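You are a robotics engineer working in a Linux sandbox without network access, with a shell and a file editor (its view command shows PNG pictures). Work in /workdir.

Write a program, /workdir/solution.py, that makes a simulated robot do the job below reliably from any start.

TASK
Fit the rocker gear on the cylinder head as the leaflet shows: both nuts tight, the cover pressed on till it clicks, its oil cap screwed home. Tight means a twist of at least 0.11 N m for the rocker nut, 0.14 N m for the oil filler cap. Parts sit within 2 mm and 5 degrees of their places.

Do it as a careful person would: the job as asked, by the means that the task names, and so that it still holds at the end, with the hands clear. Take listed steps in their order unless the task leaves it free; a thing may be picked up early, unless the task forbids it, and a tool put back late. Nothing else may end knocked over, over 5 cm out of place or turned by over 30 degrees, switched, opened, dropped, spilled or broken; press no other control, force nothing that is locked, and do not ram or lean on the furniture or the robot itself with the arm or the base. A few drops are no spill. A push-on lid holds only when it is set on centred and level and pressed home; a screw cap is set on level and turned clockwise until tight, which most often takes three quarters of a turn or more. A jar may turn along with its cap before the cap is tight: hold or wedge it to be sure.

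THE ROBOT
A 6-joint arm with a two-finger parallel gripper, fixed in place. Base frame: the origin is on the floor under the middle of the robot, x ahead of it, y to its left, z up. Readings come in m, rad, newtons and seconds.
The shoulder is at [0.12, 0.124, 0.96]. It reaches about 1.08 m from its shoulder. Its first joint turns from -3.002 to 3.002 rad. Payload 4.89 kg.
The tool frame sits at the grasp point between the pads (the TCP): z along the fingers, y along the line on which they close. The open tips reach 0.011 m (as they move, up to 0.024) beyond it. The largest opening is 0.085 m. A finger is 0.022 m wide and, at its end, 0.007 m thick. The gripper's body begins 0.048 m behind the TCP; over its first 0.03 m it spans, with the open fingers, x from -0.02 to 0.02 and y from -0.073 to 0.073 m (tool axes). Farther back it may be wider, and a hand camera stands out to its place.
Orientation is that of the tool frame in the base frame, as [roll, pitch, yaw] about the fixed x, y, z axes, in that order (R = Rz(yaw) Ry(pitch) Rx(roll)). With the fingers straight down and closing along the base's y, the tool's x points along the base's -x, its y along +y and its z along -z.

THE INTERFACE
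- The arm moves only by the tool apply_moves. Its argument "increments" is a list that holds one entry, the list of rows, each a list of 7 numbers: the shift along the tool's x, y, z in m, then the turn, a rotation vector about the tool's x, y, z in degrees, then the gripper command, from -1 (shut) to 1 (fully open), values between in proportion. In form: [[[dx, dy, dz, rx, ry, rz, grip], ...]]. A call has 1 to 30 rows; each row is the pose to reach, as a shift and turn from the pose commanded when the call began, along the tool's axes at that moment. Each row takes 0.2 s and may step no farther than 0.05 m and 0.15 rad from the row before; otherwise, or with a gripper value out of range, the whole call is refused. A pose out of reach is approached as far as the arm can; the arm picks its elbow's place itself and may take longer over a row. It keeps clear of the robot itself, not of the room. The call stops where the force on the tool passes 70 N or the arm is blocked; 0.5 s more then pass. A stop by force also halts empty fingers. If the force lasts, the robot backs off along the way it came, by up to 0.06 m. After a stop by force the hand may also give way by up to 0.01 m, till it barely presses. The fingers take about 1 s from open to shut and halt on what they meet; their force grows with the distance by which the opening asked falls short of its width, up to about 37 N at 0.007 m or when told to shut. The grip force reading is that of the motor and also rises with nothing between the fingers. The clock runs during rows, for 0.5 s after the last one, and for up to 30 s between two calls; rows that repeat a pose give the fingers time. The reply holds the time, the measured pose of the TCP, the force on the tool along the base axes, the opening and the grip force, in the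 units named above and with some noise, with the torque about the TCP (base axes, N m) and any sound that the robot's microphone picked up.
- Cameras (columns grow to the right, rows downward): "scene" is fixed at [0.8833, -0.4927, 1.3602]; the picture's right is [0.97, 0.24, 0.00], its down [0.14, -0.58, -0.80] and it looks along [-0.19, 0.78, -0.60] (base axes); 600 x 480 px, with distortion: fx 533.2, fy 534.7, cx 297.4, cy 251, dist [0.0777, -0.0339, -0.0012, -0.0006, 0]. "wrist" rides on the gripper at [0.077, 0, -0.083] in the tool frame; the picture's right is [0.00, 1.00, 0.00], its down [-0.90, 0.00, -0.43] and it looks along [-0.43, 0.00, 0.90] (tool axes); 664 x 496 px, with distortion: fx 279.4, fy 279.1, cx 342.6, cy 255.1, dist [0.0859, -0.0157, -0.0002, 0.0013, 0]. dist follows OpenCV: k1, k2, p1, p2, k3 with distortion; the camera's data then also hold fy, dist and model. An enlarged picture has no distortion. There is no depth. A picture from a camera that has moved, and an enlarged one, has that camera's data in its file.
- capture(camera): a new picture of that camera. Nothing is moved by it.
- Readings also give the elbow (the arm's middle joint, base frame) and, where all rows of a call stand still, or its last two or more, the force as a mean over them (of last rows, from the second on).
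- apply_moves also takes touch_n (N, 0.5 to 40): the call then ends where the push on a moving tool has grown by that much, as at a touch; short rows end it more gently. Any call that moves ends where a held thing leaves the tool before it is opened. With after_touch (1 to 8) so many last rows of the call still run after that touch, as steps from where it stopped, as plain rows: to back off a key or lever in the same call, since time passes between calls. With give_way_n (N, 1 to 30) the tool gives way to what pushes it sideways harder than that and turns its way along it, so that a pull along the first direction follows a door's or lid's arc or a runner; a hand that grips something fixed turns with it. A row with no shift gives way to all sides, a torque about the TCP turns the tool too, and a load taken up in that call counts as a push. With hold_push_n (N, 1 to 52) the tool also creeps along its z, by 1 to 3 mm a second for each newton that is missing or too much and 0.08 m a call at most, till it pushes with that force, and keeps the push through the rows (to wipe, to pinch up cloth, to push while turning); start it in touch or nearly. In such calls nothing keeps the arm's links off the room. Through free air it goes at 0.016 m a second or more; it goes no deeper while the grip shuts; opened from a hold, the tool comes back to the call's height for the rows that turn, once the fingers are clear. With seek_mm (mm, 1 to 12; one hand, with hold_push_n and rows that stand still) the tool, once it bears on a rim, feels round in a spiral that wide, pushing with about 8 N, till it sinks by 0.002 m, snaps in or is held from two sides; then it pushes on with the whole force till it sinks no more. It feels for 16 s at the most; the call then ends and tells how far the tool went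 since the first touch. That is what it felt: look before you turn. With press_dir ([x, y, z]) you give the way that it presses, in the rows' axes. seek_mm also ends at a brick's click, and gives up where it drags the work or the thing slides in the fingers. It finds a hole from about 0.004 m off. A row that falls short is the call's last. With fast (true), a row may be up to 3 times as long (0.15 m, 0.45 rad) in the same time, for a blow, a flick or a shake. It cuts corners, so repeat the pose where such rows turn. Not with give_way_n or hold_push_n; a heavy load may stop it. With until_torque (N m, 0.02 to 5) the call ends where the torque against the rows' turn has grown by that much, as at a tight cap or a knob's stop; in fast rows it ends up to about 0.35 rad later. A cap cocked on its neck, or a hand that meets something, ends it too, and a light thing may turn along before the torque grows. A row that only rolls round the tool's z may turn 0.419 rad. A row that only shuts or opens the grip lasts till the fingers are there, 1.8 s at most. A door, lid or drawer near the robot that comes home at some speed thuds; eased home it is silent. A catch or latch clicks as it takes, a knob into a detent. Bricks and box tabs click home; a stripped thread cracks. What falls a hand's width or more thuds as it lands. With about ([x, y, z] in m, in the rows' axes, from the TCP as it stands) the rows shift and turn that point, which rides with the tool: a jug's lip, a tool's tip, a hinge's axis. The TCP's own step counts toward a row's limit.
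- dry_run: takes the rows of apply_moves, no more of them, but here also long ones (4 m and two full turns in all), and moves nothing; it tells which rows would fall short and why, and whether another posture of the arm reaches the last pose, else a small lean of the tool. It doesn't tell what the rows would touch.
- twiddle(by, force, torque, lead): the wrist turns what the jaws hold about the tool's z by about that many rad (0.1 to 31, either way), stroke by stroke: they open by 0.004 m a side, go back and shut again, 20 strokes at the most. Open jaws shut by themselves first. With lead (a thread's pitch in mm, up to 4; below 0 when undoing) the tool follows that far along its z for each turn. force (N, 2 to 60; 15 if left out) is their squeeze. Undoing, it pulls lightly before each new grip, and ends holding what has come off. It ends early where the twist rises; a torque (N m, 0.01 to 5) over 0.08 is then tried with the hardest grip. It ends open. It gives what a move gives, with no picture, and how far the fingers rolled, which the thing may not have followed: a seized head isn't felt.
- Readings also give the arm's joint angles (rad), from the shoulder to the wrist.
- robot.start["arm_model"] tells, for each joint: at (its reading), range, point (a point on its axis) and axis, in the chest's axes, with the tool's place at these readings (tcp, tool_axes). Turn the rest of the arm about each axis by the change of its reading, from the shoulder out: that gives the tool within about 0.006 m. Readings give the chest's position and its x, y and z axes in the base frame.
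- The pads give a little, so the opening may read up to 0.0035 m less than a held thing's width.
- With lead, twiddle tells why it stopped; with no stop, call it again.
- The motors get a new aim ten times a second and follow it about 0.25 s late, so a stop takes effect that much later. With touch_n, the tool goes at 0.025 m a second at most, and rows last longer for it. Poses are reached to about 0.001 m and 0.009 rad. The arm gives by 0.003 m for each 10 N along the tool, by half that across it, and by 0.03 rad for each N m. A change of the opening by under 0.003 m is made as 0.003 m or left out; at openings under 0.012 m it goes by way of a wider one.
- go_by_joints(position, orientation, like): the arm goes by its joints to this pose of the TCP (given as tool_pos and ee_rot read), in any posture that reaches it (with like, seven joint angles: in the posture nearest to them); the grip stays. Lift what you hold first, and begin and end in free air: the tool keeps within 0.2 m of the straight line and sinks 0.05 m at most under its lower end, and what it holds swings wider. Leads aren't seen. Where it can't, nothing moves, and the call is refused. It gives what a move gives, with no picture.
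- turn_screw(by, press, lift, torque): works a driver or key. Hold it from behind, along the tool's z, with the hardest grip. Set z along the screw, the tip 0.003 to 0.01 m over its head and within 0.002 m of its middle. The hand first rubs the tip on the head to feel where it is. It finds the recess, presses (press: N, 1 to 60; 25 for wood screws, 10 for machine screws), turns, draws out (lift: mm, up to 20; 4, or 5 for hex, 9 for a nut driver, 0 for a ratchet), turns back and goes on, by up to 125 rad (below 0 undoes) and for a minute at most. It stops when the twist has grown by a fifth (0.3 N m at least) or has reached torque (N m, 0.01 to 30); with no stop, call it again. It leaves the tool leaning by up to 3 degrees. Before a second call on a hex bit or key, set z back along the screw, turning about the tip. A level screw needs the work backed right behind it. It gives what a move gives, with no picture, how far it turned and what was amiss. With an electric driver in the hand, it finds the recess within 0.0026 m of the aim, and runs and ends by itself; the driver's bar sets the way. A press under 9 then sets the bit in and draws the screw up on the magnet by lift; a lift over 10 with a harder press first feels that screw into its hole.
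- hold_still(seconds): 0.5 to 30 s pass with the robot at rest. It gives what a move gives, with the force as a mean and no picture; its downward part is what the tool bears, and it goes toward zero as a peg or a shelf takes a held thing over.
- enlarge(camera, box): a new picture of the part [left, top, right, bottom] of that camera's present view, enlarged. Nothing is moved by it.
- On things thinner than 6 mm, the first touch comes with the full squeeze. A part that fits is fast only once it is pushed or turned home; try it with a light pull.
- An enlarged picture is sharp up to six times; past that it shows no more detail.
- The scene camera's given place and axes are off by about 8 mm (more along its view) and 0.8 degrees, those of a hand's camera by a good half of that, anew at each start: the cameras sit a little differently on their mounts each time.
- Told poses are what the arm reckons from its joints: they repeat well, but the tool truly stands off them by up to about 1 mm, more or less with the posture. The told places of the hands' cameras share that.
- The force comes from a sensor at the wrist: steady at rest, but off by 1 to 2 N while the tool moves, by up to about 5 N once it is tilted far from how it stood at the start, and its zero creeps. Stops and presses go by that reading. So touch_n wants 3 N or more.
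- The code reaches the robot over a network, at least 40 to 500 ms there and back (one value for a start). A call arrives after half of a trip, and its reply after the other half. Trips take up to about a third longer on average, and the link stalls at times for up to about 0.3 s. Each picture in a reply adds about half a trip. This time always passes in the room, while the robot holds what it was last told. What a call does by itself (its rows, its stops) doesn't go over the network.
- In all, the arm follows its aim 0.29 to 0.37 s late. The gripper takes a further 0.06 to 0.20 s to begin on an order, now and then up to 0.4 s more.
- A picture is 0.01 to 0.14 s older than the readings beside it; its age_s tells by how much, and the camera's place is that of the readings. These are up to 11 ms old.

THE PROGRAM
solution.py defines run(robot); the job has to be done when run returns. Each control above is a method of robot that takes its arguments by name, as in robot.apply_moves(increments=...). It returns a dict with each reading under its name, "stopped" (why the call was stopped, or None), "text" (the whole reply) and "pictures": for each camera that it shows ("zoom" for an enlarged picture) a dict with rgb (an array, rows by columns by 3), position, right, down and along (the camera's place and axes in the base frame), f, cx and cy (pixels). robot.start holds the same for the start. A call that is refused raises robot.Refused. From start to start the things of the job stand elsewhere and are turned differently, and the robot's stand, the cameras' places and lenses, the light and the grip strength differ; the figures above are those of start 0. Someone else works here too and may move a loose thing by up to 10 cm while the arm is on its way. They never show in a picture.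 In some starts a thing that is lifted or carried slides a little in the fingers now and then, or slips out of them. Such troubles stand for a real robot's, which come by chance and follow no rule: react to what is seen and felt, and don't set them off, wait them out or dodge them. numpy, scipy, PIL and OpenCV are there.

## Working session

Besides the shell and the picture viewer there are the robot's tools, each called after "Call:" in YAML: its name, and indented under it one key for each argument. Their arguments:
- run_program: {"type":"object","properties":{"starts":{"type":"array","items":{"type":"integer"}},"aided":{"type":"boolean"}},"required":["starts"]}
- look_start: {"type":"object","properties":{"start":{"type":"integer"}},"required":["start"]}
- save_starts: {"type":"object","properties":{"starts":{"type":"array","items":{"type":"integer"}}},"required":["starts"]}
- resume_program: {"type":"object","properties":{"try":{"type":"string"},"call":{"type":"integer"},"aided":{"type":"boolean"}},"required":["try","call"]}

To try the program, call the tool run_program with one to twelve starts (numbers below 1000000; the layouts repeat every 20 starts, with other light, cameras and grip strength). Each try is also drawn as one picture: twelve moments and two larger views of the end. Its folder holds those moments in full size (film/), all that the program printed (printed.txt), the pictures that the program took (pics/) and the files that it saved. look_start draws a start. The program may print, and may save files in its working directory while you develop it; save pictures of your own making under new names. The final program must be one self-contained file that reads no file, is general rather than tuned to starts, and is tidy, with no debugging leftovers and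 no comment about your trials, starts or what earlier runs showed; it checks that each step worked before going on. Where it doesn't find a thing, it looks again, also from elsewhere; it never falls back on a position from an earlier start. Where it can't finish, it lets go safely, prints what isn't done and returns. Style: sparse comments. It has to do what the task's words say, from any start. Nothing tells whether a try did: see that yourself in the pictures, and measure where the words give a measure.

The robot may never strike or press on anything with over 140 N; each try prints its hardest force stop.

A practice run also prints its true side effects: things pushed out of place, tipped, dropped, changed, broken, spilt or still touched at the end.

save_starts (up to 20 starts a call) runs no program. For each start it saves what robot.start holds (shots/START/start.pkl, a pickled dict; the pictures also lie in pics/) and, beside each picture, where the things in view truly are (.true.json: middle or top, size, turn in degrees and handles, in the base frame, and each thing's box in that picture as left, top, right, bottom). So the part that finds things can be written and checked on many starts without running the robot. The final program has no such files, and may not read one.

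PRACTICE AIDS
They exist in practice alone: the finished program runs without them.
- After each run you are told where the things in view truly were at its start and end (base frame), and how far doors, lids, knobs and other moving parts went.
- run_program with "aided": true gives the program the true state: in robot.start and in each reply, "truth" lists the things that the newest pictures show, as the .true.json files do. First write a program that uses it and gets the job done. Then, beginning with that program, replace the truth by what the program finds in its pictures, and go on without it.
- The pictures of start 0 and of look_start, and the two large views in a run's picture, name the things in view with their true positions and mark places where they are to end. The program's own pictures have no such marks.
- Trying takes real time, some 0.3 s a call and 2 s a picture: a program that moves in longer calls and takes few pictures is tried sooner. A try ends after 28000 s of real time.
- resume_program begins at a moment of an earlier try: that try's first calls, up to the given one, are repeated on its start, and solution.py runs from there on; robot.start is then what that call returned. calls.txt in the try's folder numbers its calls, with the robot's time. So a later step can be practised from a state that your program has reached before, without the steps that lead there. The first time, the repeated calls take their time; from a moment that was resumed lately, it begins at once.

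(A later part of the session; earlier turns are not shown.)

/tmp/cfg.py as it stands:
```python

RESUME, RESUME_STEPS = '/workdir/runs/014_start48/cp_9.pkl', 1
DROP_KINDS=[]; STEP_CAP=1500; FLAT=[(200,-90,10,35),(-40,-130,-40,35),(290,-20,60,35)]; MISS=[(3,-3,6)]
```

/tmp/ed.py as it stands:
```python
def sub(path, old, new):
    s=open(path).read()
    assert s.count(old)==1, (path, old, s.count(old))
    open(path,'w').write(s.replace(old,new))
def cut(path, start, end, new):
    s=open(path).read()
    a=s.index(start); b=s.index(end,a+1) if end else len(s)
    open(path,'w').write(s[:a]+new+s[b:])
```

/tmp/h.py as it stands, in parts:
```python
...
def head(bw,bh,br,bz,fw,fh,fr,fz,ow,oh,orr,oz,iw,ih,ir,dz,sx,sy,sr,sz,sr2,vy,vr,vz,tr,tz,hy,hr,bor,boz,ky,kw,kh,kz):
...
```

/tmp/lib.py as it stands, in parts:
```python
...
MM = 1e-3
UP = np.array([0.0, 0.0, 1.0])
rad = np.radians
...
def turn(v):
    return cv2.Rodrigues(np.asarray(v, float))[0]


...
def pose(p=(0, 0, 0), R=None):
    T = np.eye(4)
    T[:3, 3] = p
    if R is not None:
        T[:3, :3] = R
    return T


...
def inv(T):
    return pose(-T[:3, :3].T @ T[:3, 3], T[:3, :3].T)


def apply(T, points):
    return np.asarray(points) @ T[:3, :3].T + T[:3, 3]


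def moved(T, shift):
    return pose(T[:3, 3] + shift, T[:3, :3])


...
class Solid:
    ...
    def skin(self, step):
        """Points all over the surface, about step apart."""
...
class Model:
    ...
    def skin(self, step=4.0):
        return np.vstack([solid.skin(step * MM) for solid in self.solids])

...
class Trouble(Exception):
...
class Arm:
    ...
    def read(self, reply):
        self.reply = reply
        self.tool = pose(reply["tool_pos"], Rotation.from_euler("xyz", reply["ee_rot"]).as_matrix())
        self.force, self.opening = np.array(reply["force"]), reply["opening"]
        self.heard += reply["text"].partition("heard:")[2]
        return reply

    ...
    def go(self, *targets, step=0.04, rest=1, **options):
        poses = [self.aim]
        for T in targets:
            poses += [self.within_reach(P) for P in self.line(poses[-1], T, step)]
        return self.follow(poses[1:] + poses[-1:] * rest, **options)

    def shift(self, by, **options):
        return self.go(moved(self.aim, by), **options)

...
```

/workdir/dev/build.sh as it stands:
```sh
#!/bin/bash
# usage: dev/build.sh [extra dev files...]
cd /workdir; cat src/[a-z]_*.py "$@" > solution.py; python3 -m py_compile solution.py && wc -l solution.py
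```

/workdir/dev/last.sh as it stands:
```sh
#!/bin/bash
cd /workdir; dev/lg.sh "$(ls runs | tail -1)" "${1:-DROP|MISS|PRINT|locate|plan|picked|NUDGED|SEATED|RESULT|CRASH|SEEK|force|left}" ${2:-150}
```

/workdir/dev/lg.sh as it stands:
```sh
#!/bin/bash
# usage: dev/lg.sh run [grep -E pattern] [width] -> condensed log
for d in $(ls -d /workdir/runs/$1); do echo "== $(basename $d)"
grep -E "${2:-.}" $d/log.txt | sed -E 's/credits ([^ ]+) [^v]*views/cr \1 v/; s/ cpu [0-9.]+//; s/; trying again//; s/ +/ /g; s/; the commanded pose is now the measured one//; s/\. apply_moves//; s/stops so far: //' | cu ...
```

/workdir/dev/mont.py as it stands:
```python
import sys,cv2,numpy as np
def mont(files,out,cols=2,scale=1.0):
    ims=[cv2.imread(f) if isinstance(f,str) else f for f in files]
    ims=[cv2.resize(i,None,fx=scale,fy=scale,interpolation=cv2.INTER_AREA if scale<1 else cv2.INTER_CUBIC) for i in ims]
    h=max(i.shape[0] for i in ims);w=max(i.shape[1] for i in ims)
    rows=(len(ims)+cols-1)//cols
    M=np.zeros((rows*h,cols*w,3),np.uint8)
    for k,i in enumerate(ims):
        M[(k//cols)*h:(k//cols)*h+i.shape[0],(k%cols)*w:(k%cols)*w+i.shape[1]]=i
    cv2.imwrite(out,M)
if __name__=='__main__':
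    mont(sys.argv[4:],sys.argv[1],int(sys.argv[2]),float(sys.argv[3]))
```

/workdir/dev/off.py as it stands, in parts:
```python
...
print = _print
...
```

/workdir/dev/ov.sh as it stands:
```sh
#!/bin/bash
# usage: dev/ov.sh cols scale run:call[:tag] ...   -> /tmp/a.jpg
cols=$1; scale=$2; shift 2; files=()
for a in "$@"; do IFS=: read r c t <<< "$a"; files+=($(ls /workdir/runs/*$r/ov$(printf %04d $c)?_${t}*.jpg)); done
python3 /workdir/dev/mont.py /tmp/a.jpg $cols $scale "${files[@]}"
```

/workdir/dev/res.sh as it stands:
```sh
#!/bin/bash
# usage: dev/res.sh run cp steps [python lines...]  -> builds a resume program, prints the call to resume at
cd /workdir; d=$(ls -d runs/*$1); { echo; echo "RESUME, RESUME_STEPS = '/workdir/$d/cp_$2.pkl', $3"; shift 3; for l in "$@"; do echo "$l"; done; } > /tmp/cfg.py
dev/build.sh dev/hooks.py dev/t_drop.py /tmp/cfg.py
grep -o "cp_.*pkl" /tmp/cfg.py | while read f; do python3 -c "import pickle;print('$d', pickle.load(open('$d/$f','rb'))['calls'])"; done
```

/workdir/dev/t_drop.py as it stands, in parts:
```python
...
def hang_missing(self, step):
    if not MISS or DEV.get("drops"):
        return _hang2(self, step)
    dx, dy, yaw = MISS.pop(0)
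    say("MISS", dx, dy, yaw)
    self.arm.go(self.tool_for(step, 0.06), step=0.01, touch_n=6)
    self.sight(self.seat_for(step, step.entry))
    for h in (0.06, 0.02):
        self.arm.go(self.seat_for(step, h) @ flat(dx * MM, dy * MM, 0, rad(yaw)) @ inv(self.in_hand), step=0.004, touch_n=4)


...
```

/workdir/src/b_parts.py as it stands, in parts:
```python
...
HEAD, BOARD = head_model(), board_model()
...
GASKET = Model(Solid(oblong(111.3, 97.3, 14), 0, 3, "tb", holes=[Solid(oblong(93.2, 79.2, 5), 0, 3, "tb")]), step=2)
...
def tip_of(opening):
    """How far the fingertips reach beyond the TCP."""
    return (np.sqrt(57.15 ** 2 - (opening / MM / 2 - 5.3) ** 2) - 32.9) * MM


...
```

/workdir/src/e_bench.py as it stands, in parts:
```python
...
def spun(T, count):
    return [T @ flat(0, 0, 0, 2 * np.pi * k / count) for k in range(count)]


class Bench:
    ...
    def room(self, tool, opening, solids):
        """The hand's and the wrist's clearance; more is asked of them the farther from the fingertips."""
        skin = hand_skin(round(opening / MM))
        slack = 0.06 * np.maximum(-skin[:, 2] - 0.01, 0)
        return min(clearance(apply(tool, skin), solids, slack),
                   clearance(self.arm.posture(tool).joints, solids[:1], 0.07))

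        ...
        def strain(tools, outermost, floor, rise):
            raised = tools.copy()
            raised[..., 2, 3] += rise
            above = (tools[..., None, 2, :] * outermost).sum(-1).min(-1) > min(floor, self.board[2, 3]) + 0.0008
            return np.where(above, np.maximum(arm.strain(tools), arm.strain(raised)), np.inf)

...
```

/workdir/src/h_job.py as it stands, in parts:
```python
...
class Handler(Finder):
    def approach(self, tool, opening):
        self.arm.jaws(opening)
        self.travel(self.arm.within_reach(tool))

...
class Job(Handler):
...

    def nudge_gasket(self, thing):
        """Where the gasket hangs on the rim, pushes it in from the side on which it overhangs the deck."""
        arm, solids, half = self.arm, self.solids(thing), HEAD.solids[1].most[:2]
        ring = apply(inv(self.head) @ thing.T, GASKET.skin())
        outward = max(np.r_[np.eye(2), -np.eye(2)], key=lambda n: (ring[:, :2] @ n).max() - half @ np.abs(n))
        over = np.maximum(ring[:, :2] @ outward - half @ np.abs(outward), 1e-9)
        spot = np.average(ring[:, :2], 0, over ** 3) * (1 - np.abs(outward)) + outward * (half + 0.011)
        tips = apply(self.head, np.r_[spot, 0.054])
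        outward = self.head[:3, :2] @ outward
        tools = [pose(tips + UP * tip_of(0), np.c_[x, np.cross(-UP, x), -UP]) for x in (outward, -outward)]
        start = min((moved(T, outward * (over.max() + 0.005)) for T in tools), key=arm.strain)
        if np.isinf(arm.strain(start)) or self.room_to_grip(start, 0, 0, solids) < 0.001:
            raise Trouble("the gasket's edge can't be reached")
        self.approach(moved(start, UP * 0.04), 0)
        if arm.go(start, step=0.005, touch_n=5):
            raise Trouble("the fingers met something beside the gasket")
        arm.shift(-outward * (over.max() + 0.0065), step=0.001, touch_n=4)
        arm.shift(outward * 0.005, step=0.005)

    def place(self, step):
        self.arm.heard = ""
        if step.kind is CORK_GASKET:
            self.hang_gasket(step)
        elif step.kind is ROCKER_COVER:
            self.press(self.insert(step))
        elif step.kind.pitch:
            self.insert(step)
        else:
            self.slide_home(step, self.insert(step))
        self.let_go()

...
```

```bash
cd /workdir && dev/lg.sh 022_start48 . 170 | awk '/^\[42[1-7] |^\[44[5-9] |^\[450 /'; sed -n '422,427p;446,450p' runs/022_start48/calls.txt; dev/ov.sh 3 0.7 022_start48:421:loc
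```

```text
[421 1352s] locate gasket True q 0.85/0.80 cr 0.83@7 v 3 at [-4.3 17.8 70.4] yaw -175.5 tilt 7.4 true-est [ 0.1 1. -0.6] yaw -175.0 tilt 7
[426 1378s]  {'touch_n': 4} F [-0.6 0.2 0.2] Mz 0.000 o 0.0 g 33 stopped in row 9: TOUCH
[427 1382s] NUDGED
[445 1457s] locate gasket True q 0.86/0.80 cr 0.83@7 v 3 at [-4.5 17.8 70.3] yaw -175.8 tilt 7.5 true-est [ 0.4 1. -0.5] yaw -175.0 tilt 7
[450 1484s] NUDGED
422 1367.0 s apply_moves
423 1374.5 s apply_moves
424 1375.6 s apply_moves
425 1378.4 s apply_moves
426 1380.9 s apply_moves
427 1382.4 s apply_moves
446 1471.5 s apply_moves
447 1475.7 s apply_moves
448 1478.4 s apply_moves
449 1482.3 s apply_moves
450 1483.8 s apply_moves
```

View /tmp/a.jpg

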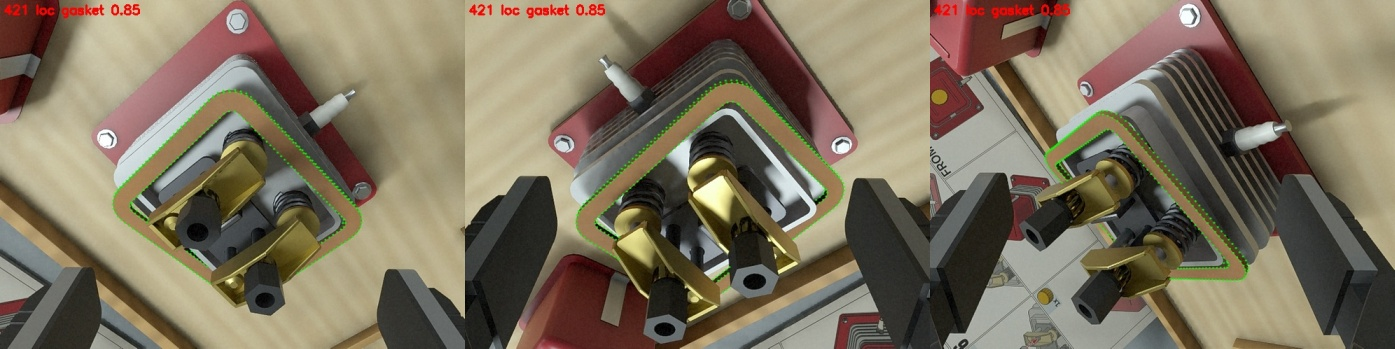

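```bash
cd /workdir && sed -i 's/arm.shift(-outward \* (over.max() + 0.0065), step=0.001, touch_n=4)/arm.shift(-outward * (over.max() + 0.0065), step=0.001, touch_n=7)/' src/h_job.py && sed -i 's/dx, dy, yaw = MISS.pop(0)/dx, dy, yaw, top = MISS.pop(0)/; s/for h in (0.06, 0.02):/for h in (0.075, top * MM):/' dev/t_drop.py && dev/res.sh 014_start48 9 1 "DROP_KINDS=[]; STEP_CAP=1500; MISS=[(-13,-9,2,70)]"
```

```text
2373 solution.py
runs/014_start48 303
```

Call:
resume_program:
  try: "014_start48"
  call: 303
  aided: true

```text
start 48: the program crashed; ended at 1907 s after 249 calls; force stops 0; side effects: none; picture: runs/023_start48/film.png
truly, at the start (base frame, m): small cylinder head middle [0.43, 0.661, 0.79], turned 0.0 degrees; pushrod guide plate middle [0.265, 0.55, 0.751], turned 0.0 degrees; pushrod middle [0.13, 0.55, 0.772], turned 0.0 degrees; rocker arm middle [0.676, 0.49, 0.74], turned 103.0 degrees; rocker pivot ball middle [0.58, 0.635, 0.745], turned 0.0 degrees; pushrod middle [0.185, 0.55, 0.772], turned 0.0 degrees; rocker arm middle [0.743, 0.565, 0.74], turned -81.0 degrees; rocker pivot ball middle [0.64, 0.635, 0.745], turned 0.0 degrees; cork cover gasket middle [0.205, 0.7, 0.743], turned 0.0 degrees; rocker nut middle [0.755, 0.655, 0.741], turned -135.0 degrees; rocker nut middle [0.44, 0.492, 0.741], turned -58.0 degrees; rocker cover middle [0.612, 0.747, 0.774], turned -162.0 degrees; oil filler cap middle [0.059, 0.571, 0.738], turned -88.0 degrees
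truly, at the end (base frame, m): small cylinder head middle [0.43, 0.661, 0.79], turned 0.0 degrees; pushrod guide plate middle [0.431, 0.682, 0.807], turned 0.0 degrees; pushrod middle [0.452, 0.692, 0.786], turned 15.0 degrees; rocker arm middle [0.408, 0.671, 0.831], turned 0.0 degrees; rocker pivot ball middle [0.408, 0.673, 0.833], turned -11.0 degrees; pushrod middle [0.409, 0.693, 0.786], turned 27.0 degrees; rocker arm middle [0.452, 0.671, 0.831], turned -1.0 degrees; rocker pivot ball middle [0.452, 0.672, 0.833], turned 17.0 degrees; cork cover gasket middle [0.419, 0.659, 0.802], turned 0.0 degrees; rocker nut middle [0.452, 0.673, 0.848], turned -21.0 degrees; rocker nut middle [0.408, 0.673, 0.848], turned 38.0 degrees; rocker cover middle [0.612, 0.747, 0.774], turned -162.0 degrees; oil filler cap middle [0.058, 0.571, 0.738], turned -87.0 degrees; cylinder head board middle [0.43, 0.655, 0.741], turned 0.0 degrees; cylinder head leaflet middle [0.45, 0.969, 0.853], turned 5.0 degrees
there is no way to grip the gasket; trying again
there is no way to grip the gasket; trying again
Traceback (most recent call last):
  File "solution.py", line 2243, in run
    job.do(step)
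    ~~~~~~^^^^^^
  File "solution.py", line 2327, in do2
    _do2(self, step)
    ~~~~^^^^^^^^^^^^
  File "solution.py", line 2211, in do
    _do(self, step)
    ~~~^^^^^^^^^^^^
  File "solution.py", line 1855, in do
    raise Stuck("the %s can't be brought to its place" % step.kind.name)
<run_path>.Stuck: the gasket can't be brought to its place
```

```bash
cd /workdir && dev/last.sh; dev/res.sh 014_start48 9 1 "DROP_KINDS=[]; STEP_CAP=1500; MISS=[(-28,14,20,72),(4,16,-12,72)]"
```

```text
== 023_start48
[312 1010s] locate gasket True q 0.87/0.82 cr 0.85@0 v 2 at [-224.9 44. 11.4] yaw -0.4 tilt 0.0 true-est [-0.4 0.7 -0.5] yaw 0.0 tilt 0
[312 1010s] plan (0.00 -44.10 18.24 | 0.0 180.0 0.0) w 9.0 spare 8 lean 0/0 roll 1.16/0.86 stretch 0.684
[319 1030s] picked o 8.80 g 45 in hand (-0.71 44.10 18.14 | 0.0 180.0 0.0)
[321 1037s] MISS -13 -9 2
[332 1069s] NOT SEATED gasket views 3 q 0.39/0.34 n 318 off [ 0.01 0.49 -3.07 -0.16 -0.07 -0.06] true-est [-13.2 -10.8 12.2] yaw -1.0 tilt 9
[341 1097s] locate gasket True q 0.87/0.82 cr 0.85@9 v 2 at [-12.8 4.7 71. ] yaw -0.9 tilt 9.2 true-est [-0.3 0. -0.1] yaw -1.0 tilt 9
[346 1112s] NUDGED
[352 1133s] NOT SEATED gasket views 3 q 0.49/0.40 n 587 off [-0.19 -0.18 -1.57 -0.53 0.83 0.26] true-est [-10.1 -10.2 9.7] yaw -1.0 tilt 14
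[364 1174s] locate gasket True q 0.79/0.77 cr 0.78@14 v 3 at [-10.3 4.1 70.2] yaw -0.3 tilt 13.7 true-est [ 0.2 0.6 -0.4] yaw -1.0 tilt 14
[369 1199s] NUDGED
[375 1216s] NOT SEATED gasket views 3 q 0.47/0.42 n 469 off [-0.45 0. -2.53 0.96 -0.45 0.27] true-est [-12.8 -10.3 10.7] yaw 2.0 tilt 16
[386 1258s] locate gasket True q 0.78/0.70 cr 0.74@16 v 3 at [-13.1 4.5 69.5] yaw 3.3 tilt 16.4 true-est [0. 0.3 0.3] yaw 2.0 tilt 16
[392 1287s] NUDGED
[398 1309s] NOT SEATED gasket views 3 q 0.48/0.40 n 537 off [-0.2 0.18 -2.67 -0.74 0.06 -0.02] true-est [-12. -10.5 10.8] yaw 0.0 tilt 17
[409 1345s] locate gasket True q 0.82/0.75 cr 0.78@17 v 3 at [-11.9 4.4 69.5] yaw 0.9 tilt 17.1 true-est [-0.2 0.3 0.3] yaw 0.0 tilt 17
[409 1345s] plan: none;
[409 1345s] PRINT there is no way to grip the gasket
[418 1395s] locate gasket True q 0.86/0.81 cr 0.84@17 v 2 at [-12. 4.3 69.5] yaw 1.0 tilt 17.1 true-est [-0.1 0.5 0.3] yaw 0.0 tilt 17
[423 1408s] NUDGED
[429 1430s] NOT SEATED gasket views 3 q 0.48/0.40 n 556 off [-0.16 0.36 -2.8 -0.01 -0.19 -0.05] true-est [-12.1 -10.7 10.9] yaw 0.0 tilt 17
[440 1470s] locate gasket True q 0.79/0.76 cr 0.77@17 v 3 at [-12. 4.2 69.2] yaw 0.7 tilt 16.7 true-est [-0.1 0.5 0.6] yaw 0.0 tilt 17
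[446 1497s] NUDGED
[452 1517s] NOT SEATED gasket views 3 q 0.46/0.34 n 585 off [-0.12 -0.3 -1.77 -0.89 0.83 0.28] true-est [-12.1 -10. 9.9] yaw 0.0 tilt 17
[464 1561s] locate gasket True q 0.82/0.78 cr 0.80@17 v 3 at [-11.6 4.4 69.8] yaw 0.8 tilt 16.8 true-est [-0.5 0.4 0. ] yaw 0.0 tilt 17
[469 1588s] NUDGED
[475 1608s] NOT SEATED gasket views 3 q 0.46/0.35 n 567 off [-0.18 -0.04 -2.06 -0.24 0.57 -0.01] true-est [-12.1 -10.3 10.2] yaw 0.0 tilt 17
[486 1646s] locate gasket True q 0.84/0.79 cr 0.82@17 v 3 at [-11.5 4.2 69.6] yaw 0.7 tilt 16.8 true-est [-0.5 0.5 0.3] yaw 0.0 tilt 17
[486 1646s] PRINT there is no way to grip the gasket
[495 1696s] locate gasket True q 0.86/0.83 cr 0.84@17 v 2 at [-11.8 4.1 69.6] yaw 0.7 tilt 16.6 true-est [-0.3 0.7 0.2] yaw 0.0 tilt 17
[500 1710s] NUDGED
[506 1731s] NOT SEATED gasket views 3 q 0.46/0.41 n 585 off [-0.01 -0.25 -1.8 -0.15 -0.04 0.12] true-est [-11.2 -10.1 9.9] yaw 0.0 tilt 16
[518 1776s] locate gasket True q 0.84/0.80 cr 0.82@16 v 3 at [-11.5 4.4 69.6] yaw 0.6 tilt 16.4 true-est [0.4 0.4 0.2] yaw 0.0 tilt 16
[523 1804s] NUDGED
[529 1825s] NOT SEATED gasket views 3 q 0.46/0.38 n 556 off [ 0.03 -0.09 -1.55 0.01 1.04 0.18] true-est [-11.3 -10.2 9.7] yaw 0.0 tilt 16
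[540 1859s] locate gasket True q 0.76/0.71 cr 0.74@16 v 3 at [-11.4 4.3 69.5] yaw 0.5 tilt 16.1 true-est [0.3 0.5 0.3] yaw 0.0 tilt 16
[546 1885s] NUDGED
[552 1907s] NOT SEATED gasket views 3 q 0.47/0.36 n 554 off [-0.21 -0.06 -1.72 -0.13 0.28 0.01] true-est [-11. -10.3 9.9] yaw 0.0 tilt 16
2373 solution.py
runs/014_start48 303
```

Call:
resume_program:
  try: "014_start48"
  call: 303
  aided: true

```text
start 48: the program crashed; ended at 1443 s after 99 calls; force stops 0; side effects: none; picture: runs/024_start48/film.png
truly, at the start (base frame, m): small cylinder head middle [0.43, 0.661, 0.79], turned 0.0 degrees; pushrod guide plate middle [0.265, 0.55, 0.751], turned 0.0 degrees; pushrod middle [0.13, 0.55, 0.772], turned 0.0 degrees; rocker arm middle [0.676, 0.49, 0.74], turned 103.0 degrees; rocker pivot ball middle [0.58, 0.635, 0.745], turned 0.0 degrees; pushrod middle [0.185, 0.55, 0.772], turned 0.0 degrees; rocker arm middle [0.743, 0.565, 0.74], turned -81.0 degrees; rocker pivot ball middle [0.64, 0.635, 0.745], turned 0.0 degrees; cork cover gasket middle [0.205, 0.7, 0.743], turned 0.0 degrees; rocker nut middle [0.755, 0.655, 0.741], turned -135.0 degrees; rocker nut middle [0.44, 0.492, 0.741], turned -58.0 degrees; rocker cover middle [0.612, 0.747, 0.774], turned -162.0 degrees; oil filler cap middle [0.059, 0.571, 0.738], turned -88.0 degrees
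truly, at the end (base frame, m): small cylinder head middle [0.43, 0.661, 0.79], turned 0.0 degrees; pushrod guide plate middle [0.431, 0.683, 0.807], turned 0.0 degrees; pushrod middle [0.452, 0.692, 0.786], turned 15.0 degrees; rocker arm middle [0.408, 0.671, 0.831], turned 0.0 degrees; pushrod middle [0.409, 0.693, 0.786], turned 27.0 degrees; rocker arm middle [0.452, 0.671, 0.831], turned -1.0 degrees; rocker pivot ball middle [0.452, 0.672, 0.833], turned 17.0 degrees; cork cover gasket middle [0.39, 0.671, 0.81], turned 47.0 degrees; rocker nut middle [0.452, 0.673, 0.848], turned -21.0 degrees; rocker nut middle [0.408, 0.673, 0.848], turned 38.0 degrees; rocker cover middle [0.612, 0.747, 0.774], turned -162.0 degrees; oil filler cap middle [0.058, 0.571, 0.738], turned -87.0 degrees; cylinder head board middle [0.43, 0.655, 0.741], turned 0.0 degrees; cylinder head leaflet middle [0.45, 0.969, 0.853], turned 5.0 degrees
Traceback (most recent call last):
  File "solution.py", line 2243, in run
    job.do(step)
    ~~~~~~^^^^^^
  File "solution.py", line 2327, in do2
    _do2(self, step)
    ~~~~^^^^^^^^^^^^
  File "solution.py", line 2211, in do
    _do(self, step)
    ~~~^^^^^^^^^^^^
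  File "solution.py", line 1849, in do
    if self.attempt(thing, step):
       ~~~~~~~~~~~~^^^^^^^^^^^^^
  File "solution.py", line 1805, in attempt
    self.find(thing)
    ~~~~~~~~~^^^^^^^
  File "solution.py", line 1496, in find
    raise Stuck("the %s isn't to be found" % thing.kind.name)
<run_path>.Stuck: the gasket isn't to be found
```

```bash
cd /workdir && dev/last.sh
```

```text
== 024_start48
[312 1010s] locate gasket True q 0.88/0.82 cr 0.85@0 v 2 at [-225. 44. 11.5] yaw -0.4 tilt 0.0 true-est [-0.4 0.7 -0.6] yaw 0.0 tilt 0
[312 1010s] plan (0.00 -44.10 18.24 | 0.0 180.0 0.0) w 9.0 spare 8 lean 0/0 roll 1.16/0.86 stretch 0.684
[319 1032s] picked o 8.80 g 45 in hand (-0.38 44.10 17.54 | 0.0 180.0 0.0)
[321 1039s] MISS -28 14 20
[332 1069s] NOT SEATED gasket views 3 q 0.50/0.39 n 589 off [-0.51 -0.62 -3.04 -0.17 -0.61 -0.14] true-est [-39.8 3.2 18.1] yaw 45.0 tilt 44
[343 1107s] locate gasket False q 0.68/0.59 cr 0.02@0 v 3 at [-0.3 14.5 58.3] yaw -0.3 tilt 0.0 true-est [-39.8 3.3 18.5] yaw 45.0 tilt 44
[354 1177s] locate gasket False q 0.53/0.51 cr -0.35@0 v 3 at [23.7 33.9 1.4] yaw 0.5 tilt 0.0 true-est [-64. -16. 75.3] yaw 45.0 tilt 44
[361 1215s] locate gasket False q 0.39/0.17 cr 0.22@13 v 3 at [195.8 103. 15.4] yaw 107.8 tilt 12.8 true-est [-236.4 -84.2 61.3] yaw 45.0 tilt 44
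[369 1265s] locate gasket False q 0.78/0.66 cr 0.02@0 v 3 at [-26.1 33.7 0.8] yaw -0.3 tilt 0.0 true-est [-14.1 -17. 77. ] yaw 47.0 tilt 44
[382 1327s] locate gasket False q 0.26/0.12 cr -0.20@21 v 3 at [177.2 135.9 9. ] yaw -1.2 tilt 21.1 true-est [-217.9 -118.2 68.8] yaw 47.0 tilt 44
[392 1385s] locate gasket False q 0.06/0.04 cr -0.22@0 v 3 at [ 6.3 67.3 9.8] yaw 148.6 tilt 0.0 true-est [-46.7 -50.5 68. ] yaw 47.0 tilt 44
[398 1418s] locate gasket False q 0.17/0.09 cr 0.12@9 v 3 at [ 51.2 112.1 33.9] yaw 178.4 tilt 8.9 true-est [-91.8 -95. 43.9] yaw 47.0 tilt 44
[402 1442s] SEEK gasket False
```

```bash
cd /workdir && dev/ov.sh 3 0.75 023_start48:409:loc 024_start48:343:loc; dev/lg.sh 023_start48 . 120 | grep -A0 TOUCH | head -8;  dev/lg.sh 024_start48 'by_' 150
```

```text
[345 1107s]  {'touch_n': 7} F [-1.4 0.5 0.1] Mz 0.020 o 0.0 g 35 stopped in row 14: TOUCH
--
[368 1194s]  {'touch_n': 7} F [ 0.3 -1. 0.1] Mz 0.000 o 0.0 g 36 stopped in row 12: TOUCH
--
[391 1282s]  {'touch_n': 7} F [-1.1 0.5 0.1] Mz 0.000 o 0.0 g 35 stopped in row 14: TOUCH
--
[422 1404s]  {'touch_n': 7} F [-1.4 0.5 0.3] Mz 0.020 o 0.0 g 35 stopped in row 12: TOUCH
--
== 024_start48
[347 1124s] by_guess gasket [] []
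[347 1124s] by_colour gasket 0.50 (218.10 110.36 -0.10 | 2.1 -1.1 107.8) true-est [-258.7 -91.4 75.3] yaw 45.0 tilt 44
[347 1124s] by_colour gasket 0.57 (30.25 43.54 -0.07 | -2.1 1.7 127.7) true-est [-70.5 -25.6 75.4] yaw 45.0 tilt 44
[363 1225s] by_colour gasket 0.50 (-25.23 42.82 0.01 | 5.7 2.0 52.6) true-est [-15.2 -25. 75.3] yaw 45.0 tilt 44
[371 1274s] by_colour gasket 0.80 (211.10 119.10 -0.42 | 1.8 2.0 115.0) true-est [-251.8 -101.3 76.6] yaw 47.0 tilt 44
[373 1281s] by_colour gasket [] []
[375 1290s] by_colour gasket 0.99 0.57 (182.60 151.33 -0.07 | 0.4 -1.9 16.1) true-est [-223.4 -133.6 76.3] yaw 47.0 tilt 44
[384 1338s] by_colour gasket [] []
[386 1345s] by_colour gasket 0.60 0.53 (-5.54 81.40 0.04 | 1.9 2.9 58.6) true-est [-35. -64.6 76.3] yaw 47.0 tilt 44
[400 1433s] by_colour gasket [] []
[402 1442s] by_colour gasket [] []
```

View /tmp/a.jpg

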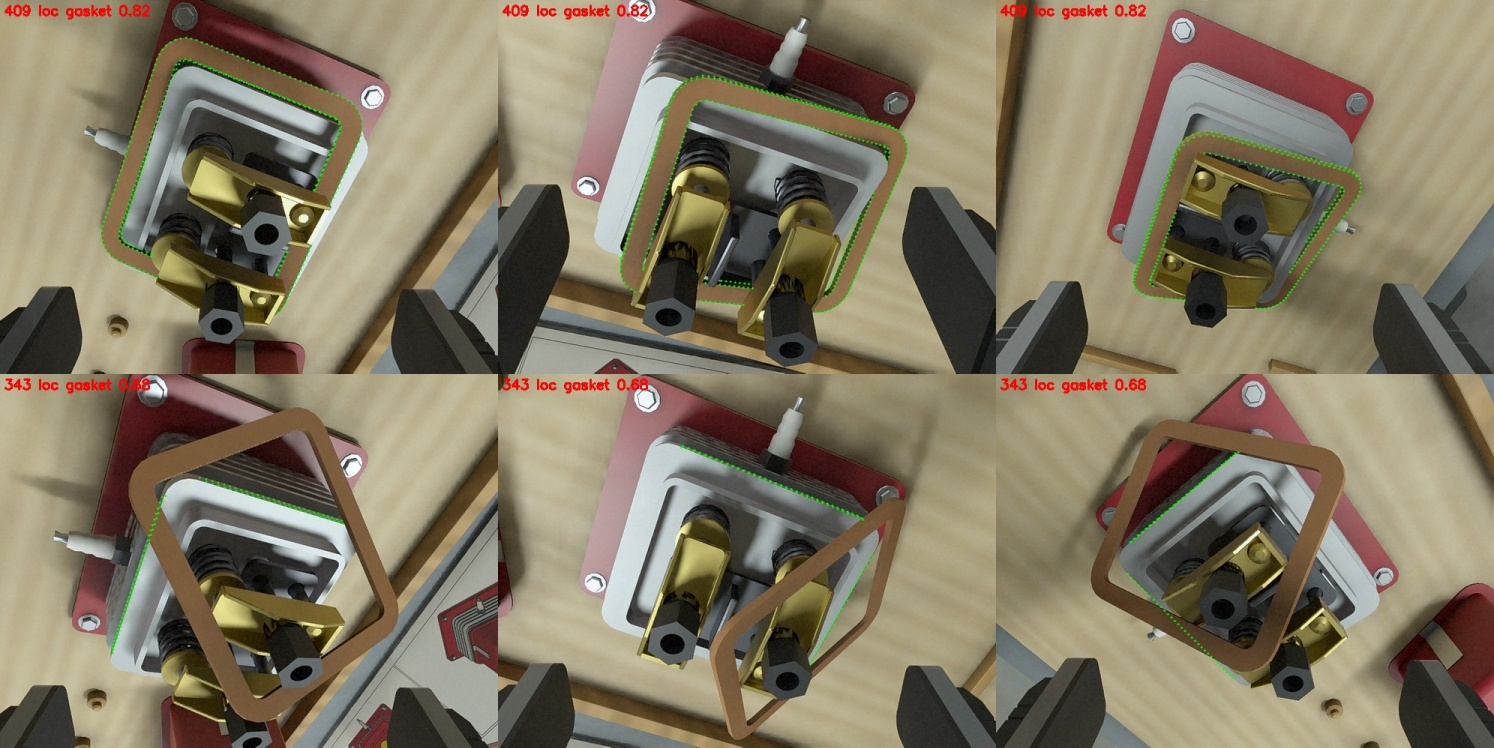

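```bash
cd /workdir && cat > /tmp/e5.py <<'E'
exec(open('/tmp/ed.py').read())
cut('src/h_job.py','    def nudge_gasket','    def place(','''    def nudge_gasket(self, thing):
        """Where the gasket hangs on the rim, pushes it in from the side on which it overhangs the deck;
        a corner that has dipped past the deck's edge is lifted on the leaning fingers."""
        arm, solids, half = self.arm, self.solids(thing), HEAD.solids[1].most[:2]
        ring = apply(inv(self.head) @ thing.T, GASKET.skin())
        outward = max(np.r_[np.eye(2), -np.eye(2)], key=lambda n: (ring[:, :2] @ n).max() - half @ np.abs(n))
        over = np.maximum(ring[:, :2] @ outward - half @ np.abs(outward), 1e-9) / MM
        spot = np.average(ring[:, :2], 0, over ** 3) * (1 - np.abs(outward)) + outward * half
        spot, outward = apply(self.head, np.r_[spot, 0]), self.head[:3, :2] @ outward
        low, wide = ring[:, 2].min() / MM, over.max() + 5
        ways = [(0, [(wide, 94), (wide, 54), (-1.5, 54), (5, 54)])]
        if wide > 12 and low < 61:
            ways = [(lean, [(wide, 94), (wide, low - 10), (1.5, low - 10), (1.5, 68), (-5, 68), (wide, 68)])
                    for lean in (40, 25)] + ways
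        for lean, way in ways:
            R = turn(np.cross(outward, -UP) * rad(lean)) @ np.c_[outward, np.cross(-UP, outward), -UP]
            edge = pose(spot + R @ (0.011, 0, -tip_of(0)), R)
            tools = [moved(min(spun(edge, 2), key=arm.strain), (outward * d + UP * z) * MM) for d, z in way]
            if np.isfinite(arm.strain(np.array(tools))).all() and self.room(tools[1], 0, solids) > 0.001:
                self.approach(tools[0], 0)
                for tool in tools[1:-1]:
                    if arm.go(tool, step=0.002, touch_n=7):
                        break
                return arm.shift(outward * 0.002, step=0.005) or arm.go(tools[-1], step=0.005, touch_n=7)
        raise Trouble("the gasket's edge can't be reached")

''')
sub('src/h_job.py','''                return arm.shift(outward * 0.002, step=0.005) or arm.go(tools[-1], step=0.005, touch_n=7)
''','''                return arm.shift(outward * 0.006, step=0.005)
''')
sub('src/h_job.py','(-1.5, 54), (5, 54)])]','(-1.5, 54)])]')
sub('src/h_job.py','(-5, 68), (wide, 68)])\n                    for lean','(-5, 68)]) for lean')
sub('src/h_job.py','for tool in tools[1:-1]:','for tool in tools[1:]:')
E
python3 /tmp/e5.py; python3 - <<'E'
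exec(open('/workdir/dev/off.py').read())
o=np.array([1.,0,0]); print(turn(np.cross(o,-UP)*rad(40))@np.c_[o,np.cross(-UP,o),-UP])
E
dev/res.sh 014_start48 9 1 "DROP_KINDS=[]; STEP_CAP=600; MISS=[(-13,-9,2,70)]"
```

```text
[[ 0.77  0.   -0.64]
 [ 0.   -1.    0.  ]
 [-0.64  0.   -0.77]]
2379 solution.py
runs/014_start48 303
```

```bash
cd /workdir && ls && wc -l src/*.py && tail -30 solution.py
```

```text
__pycache__
dev
pics
runs
shots
solution.py
src
start0
  235 src/a_geom.py
  208 src/b_parts.py
  233 src/c_view.py
  168 src/d_arm.py
  166 src/e_bench.py
  193 src/f_look.py
  294 src/g_find.py
  391 src/h_job.py
 1888 total
    for h in (0.075, top * MM):
        self.arm.go(self.seat_for(step, h) @ flat(dx * MM, dy * MM, 0, rad(yaw)) @ inv(self.in_hand), step=0.004, touch_n=4)


Job.hang_gasket = hang_missing
FLAT, ROWS = [], []
_fetch, _armed = Job.fetch, armed


def armed(where, rows):
    if DEV.get("drops") and DEV["drops"][0] == where and ROWS and DEV.get("drop_in") is None:
        rows = ROWS.pop(0)
    _armed(where, rows)


def fetch_flat(self, thing, step):
    _fetch(self, thing, step)
    if FLAT:
        x, y, yaw, h = FLAT.pop(0)
        goal = stood(thing.model, turn(UP * rad(yaw)) @ (self.arm.tool @ self.in_hand)[:3, :3], apply(self.board, np.array([x, y, h]) * MM))
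        self.carry(goal @ inv(self.in_hand))
        say("DROP flat", x, y, yaw, h)
        self.arm.holding = False
        raise Trouble("dropped")


Job.fetch = fetch_flat

RESUME, RESUME_STEPS = '/workdir/runs/014_start48/cp_9.pkl', 1
DROP_KINDS=[]; STEP_CAP=600; MISS=[(-13,-9,2,70)]
```

Call:
resume_program:
  try: "014_start48"
  call: 303
  aided: true

```text
start 48: the program ran to its end; ended at 1252 s after 76 calls; force stops 0; side effects: none; picture: runs/025_start48/film.png
truly, at the start (base frame, m): small cylinder head middle [0.43, 0.661, 0.79], turned 0.0 degrees; pushrod guide plate middle [0.265, 0.55, 0.751], turned 0.0 degrees; pushrod middle [0.13, 0.55, 0.772], turned 0.0 degrees; rocker arm middle [0.676, 0.49, 0.74], turned 103.0 degrees; rocker pivot ball middle [0.58, 0.635, 0.745], turned 0.0 degrees; pushrod middle [0.185, 0.55, 0.772], turned 0.0 degrees; rocker arm middle [0.743, 0.565, 0.74], turned -81.0 degrees; rocker pivot ball middle [0.64, 0.635, 0.745], turned 0.0 degrees; cork cover gasket middle [0.205, 0.7, 0.743], turned 0.0 degrees; rocker nut middle [0.755, 0.655, 0.741], turned -135.0 degrees; rocker nut middle [0.44, 0.492, 0.741], turned -58.0 degrees; rocker cover middle [0.612, 0.747, 0.774], turned -162.0 degrees; oil filler cap middle [0.059, 0.571, 0.738], turned -88.0 degrees
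truly, at the end (base frame, m): small cylinder head middle [0.43, 0.661, 0.79], turned 0.0 degrees; pushrod guide plate middle [0.431, 0.683, 0.807], turned 0.0 degrees; rocker arm middle [0.408, 0.671, 0.831], turned 0.0 degrees; rocker pivot ball middle [0.408, 0.673, 0.833], turned -11.0 degrees; pushrod middle [0.409, 0.693, 0.786], turned 27.0 degrees; rocker arm middle [0.452, 0.671, 0.831], turned -1.0 degrees; rocker pivot ball middle [0.452, 0.672, 0.833], turned 17.0 degrees; cork cover gasket middle [0.431, 0.67, 0.793], turned 0.0 degrees; rocker nut middle [0.452, 0.673, 0.848], turned -21.0 degrees; rocker nut middle [0.408, 0.673, 0.848], turned 38.0 degrees; rocker cover middle [0.612, 0.747, 0.774], turned -162.0 degrees; oil filler cap middle [0.058, 0.571, 0.738], turned -87.0 degrees; cylinder head board middle [0.43, 0.655, 0.741], turned 0.0 degrees; cylinder head leaflet middle [0.45, 0.969, 0.853], turned 5.0 degrees
```

```bash
cd /workdir && dev/last.sh
```

```text
== 025_start48
[312 1010s] locate gasket True q 0.84/0.79 cr 0.82@0 v 2 at [-225.1 44. 11.3] yaw -0.4 tilt 0.0 true-est [-0.2 0.7 -0.4] yaw 0.0 tilt 0
[312 1010s] plan (0.00 -44.10 18.24 | 0.0 180.0 0.0) w 9.0 spare 8 lean 0/0 roll 1.16/0.86 stretch 0.684
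[319 1034s] picked o 8.80 g 45 in hand (-0.75 44.10 18.33 | 0.0 180.0 0.0)
[321 1040s] MISS -13 -9 2
[332 1069s] NOT SEATED gasket views 3 q 0.40/0.32 n 741 off [-0.41 0.39 -2.72 0.07 -0.42 0.01] true-est [-12. -7.8 11.9] yaw 0.0 tilt 9
[343 1111s] locate gasket True q 0.80/0.74 cr 0.77@9 v 3 at [-12.3 7.5 71.3] yaw 0.4 tilt 9.1 true-est [ 0.2 0.3 -0.5] yaw 0.0 tilt 9
[351 1152s] NUDGED
[357 1169s] NOT SEATED gasket views 3 q 0.43/0.37 n 721 off [-0.37 0.05 -2.4 -0.18 -0.63 -0.05] true-est [ 2. -10.5 10.5] yaw -4.0 tilt 8
[369 1216s] locate gasket True q 0.83/0.80 cr 0.81@8 v 3 at [ 1.4 4.3 69.4] yaw -4.2 tilt 8.3 true-est [0.5 0.6 0.4] yaw -4.0 tilt 8
[376 1247s] NUDGED
[378 1249s] SEATED gasket views 1 q 0.89/0.86 n 221 off [ 0.76 -0.16 -0.25 0.06 0.2 0.09] true-est [-0.2 0.7 -0.6] yaw 0.0 tilt 0
[378 1249s] RESULT ok gasket 256 s
```

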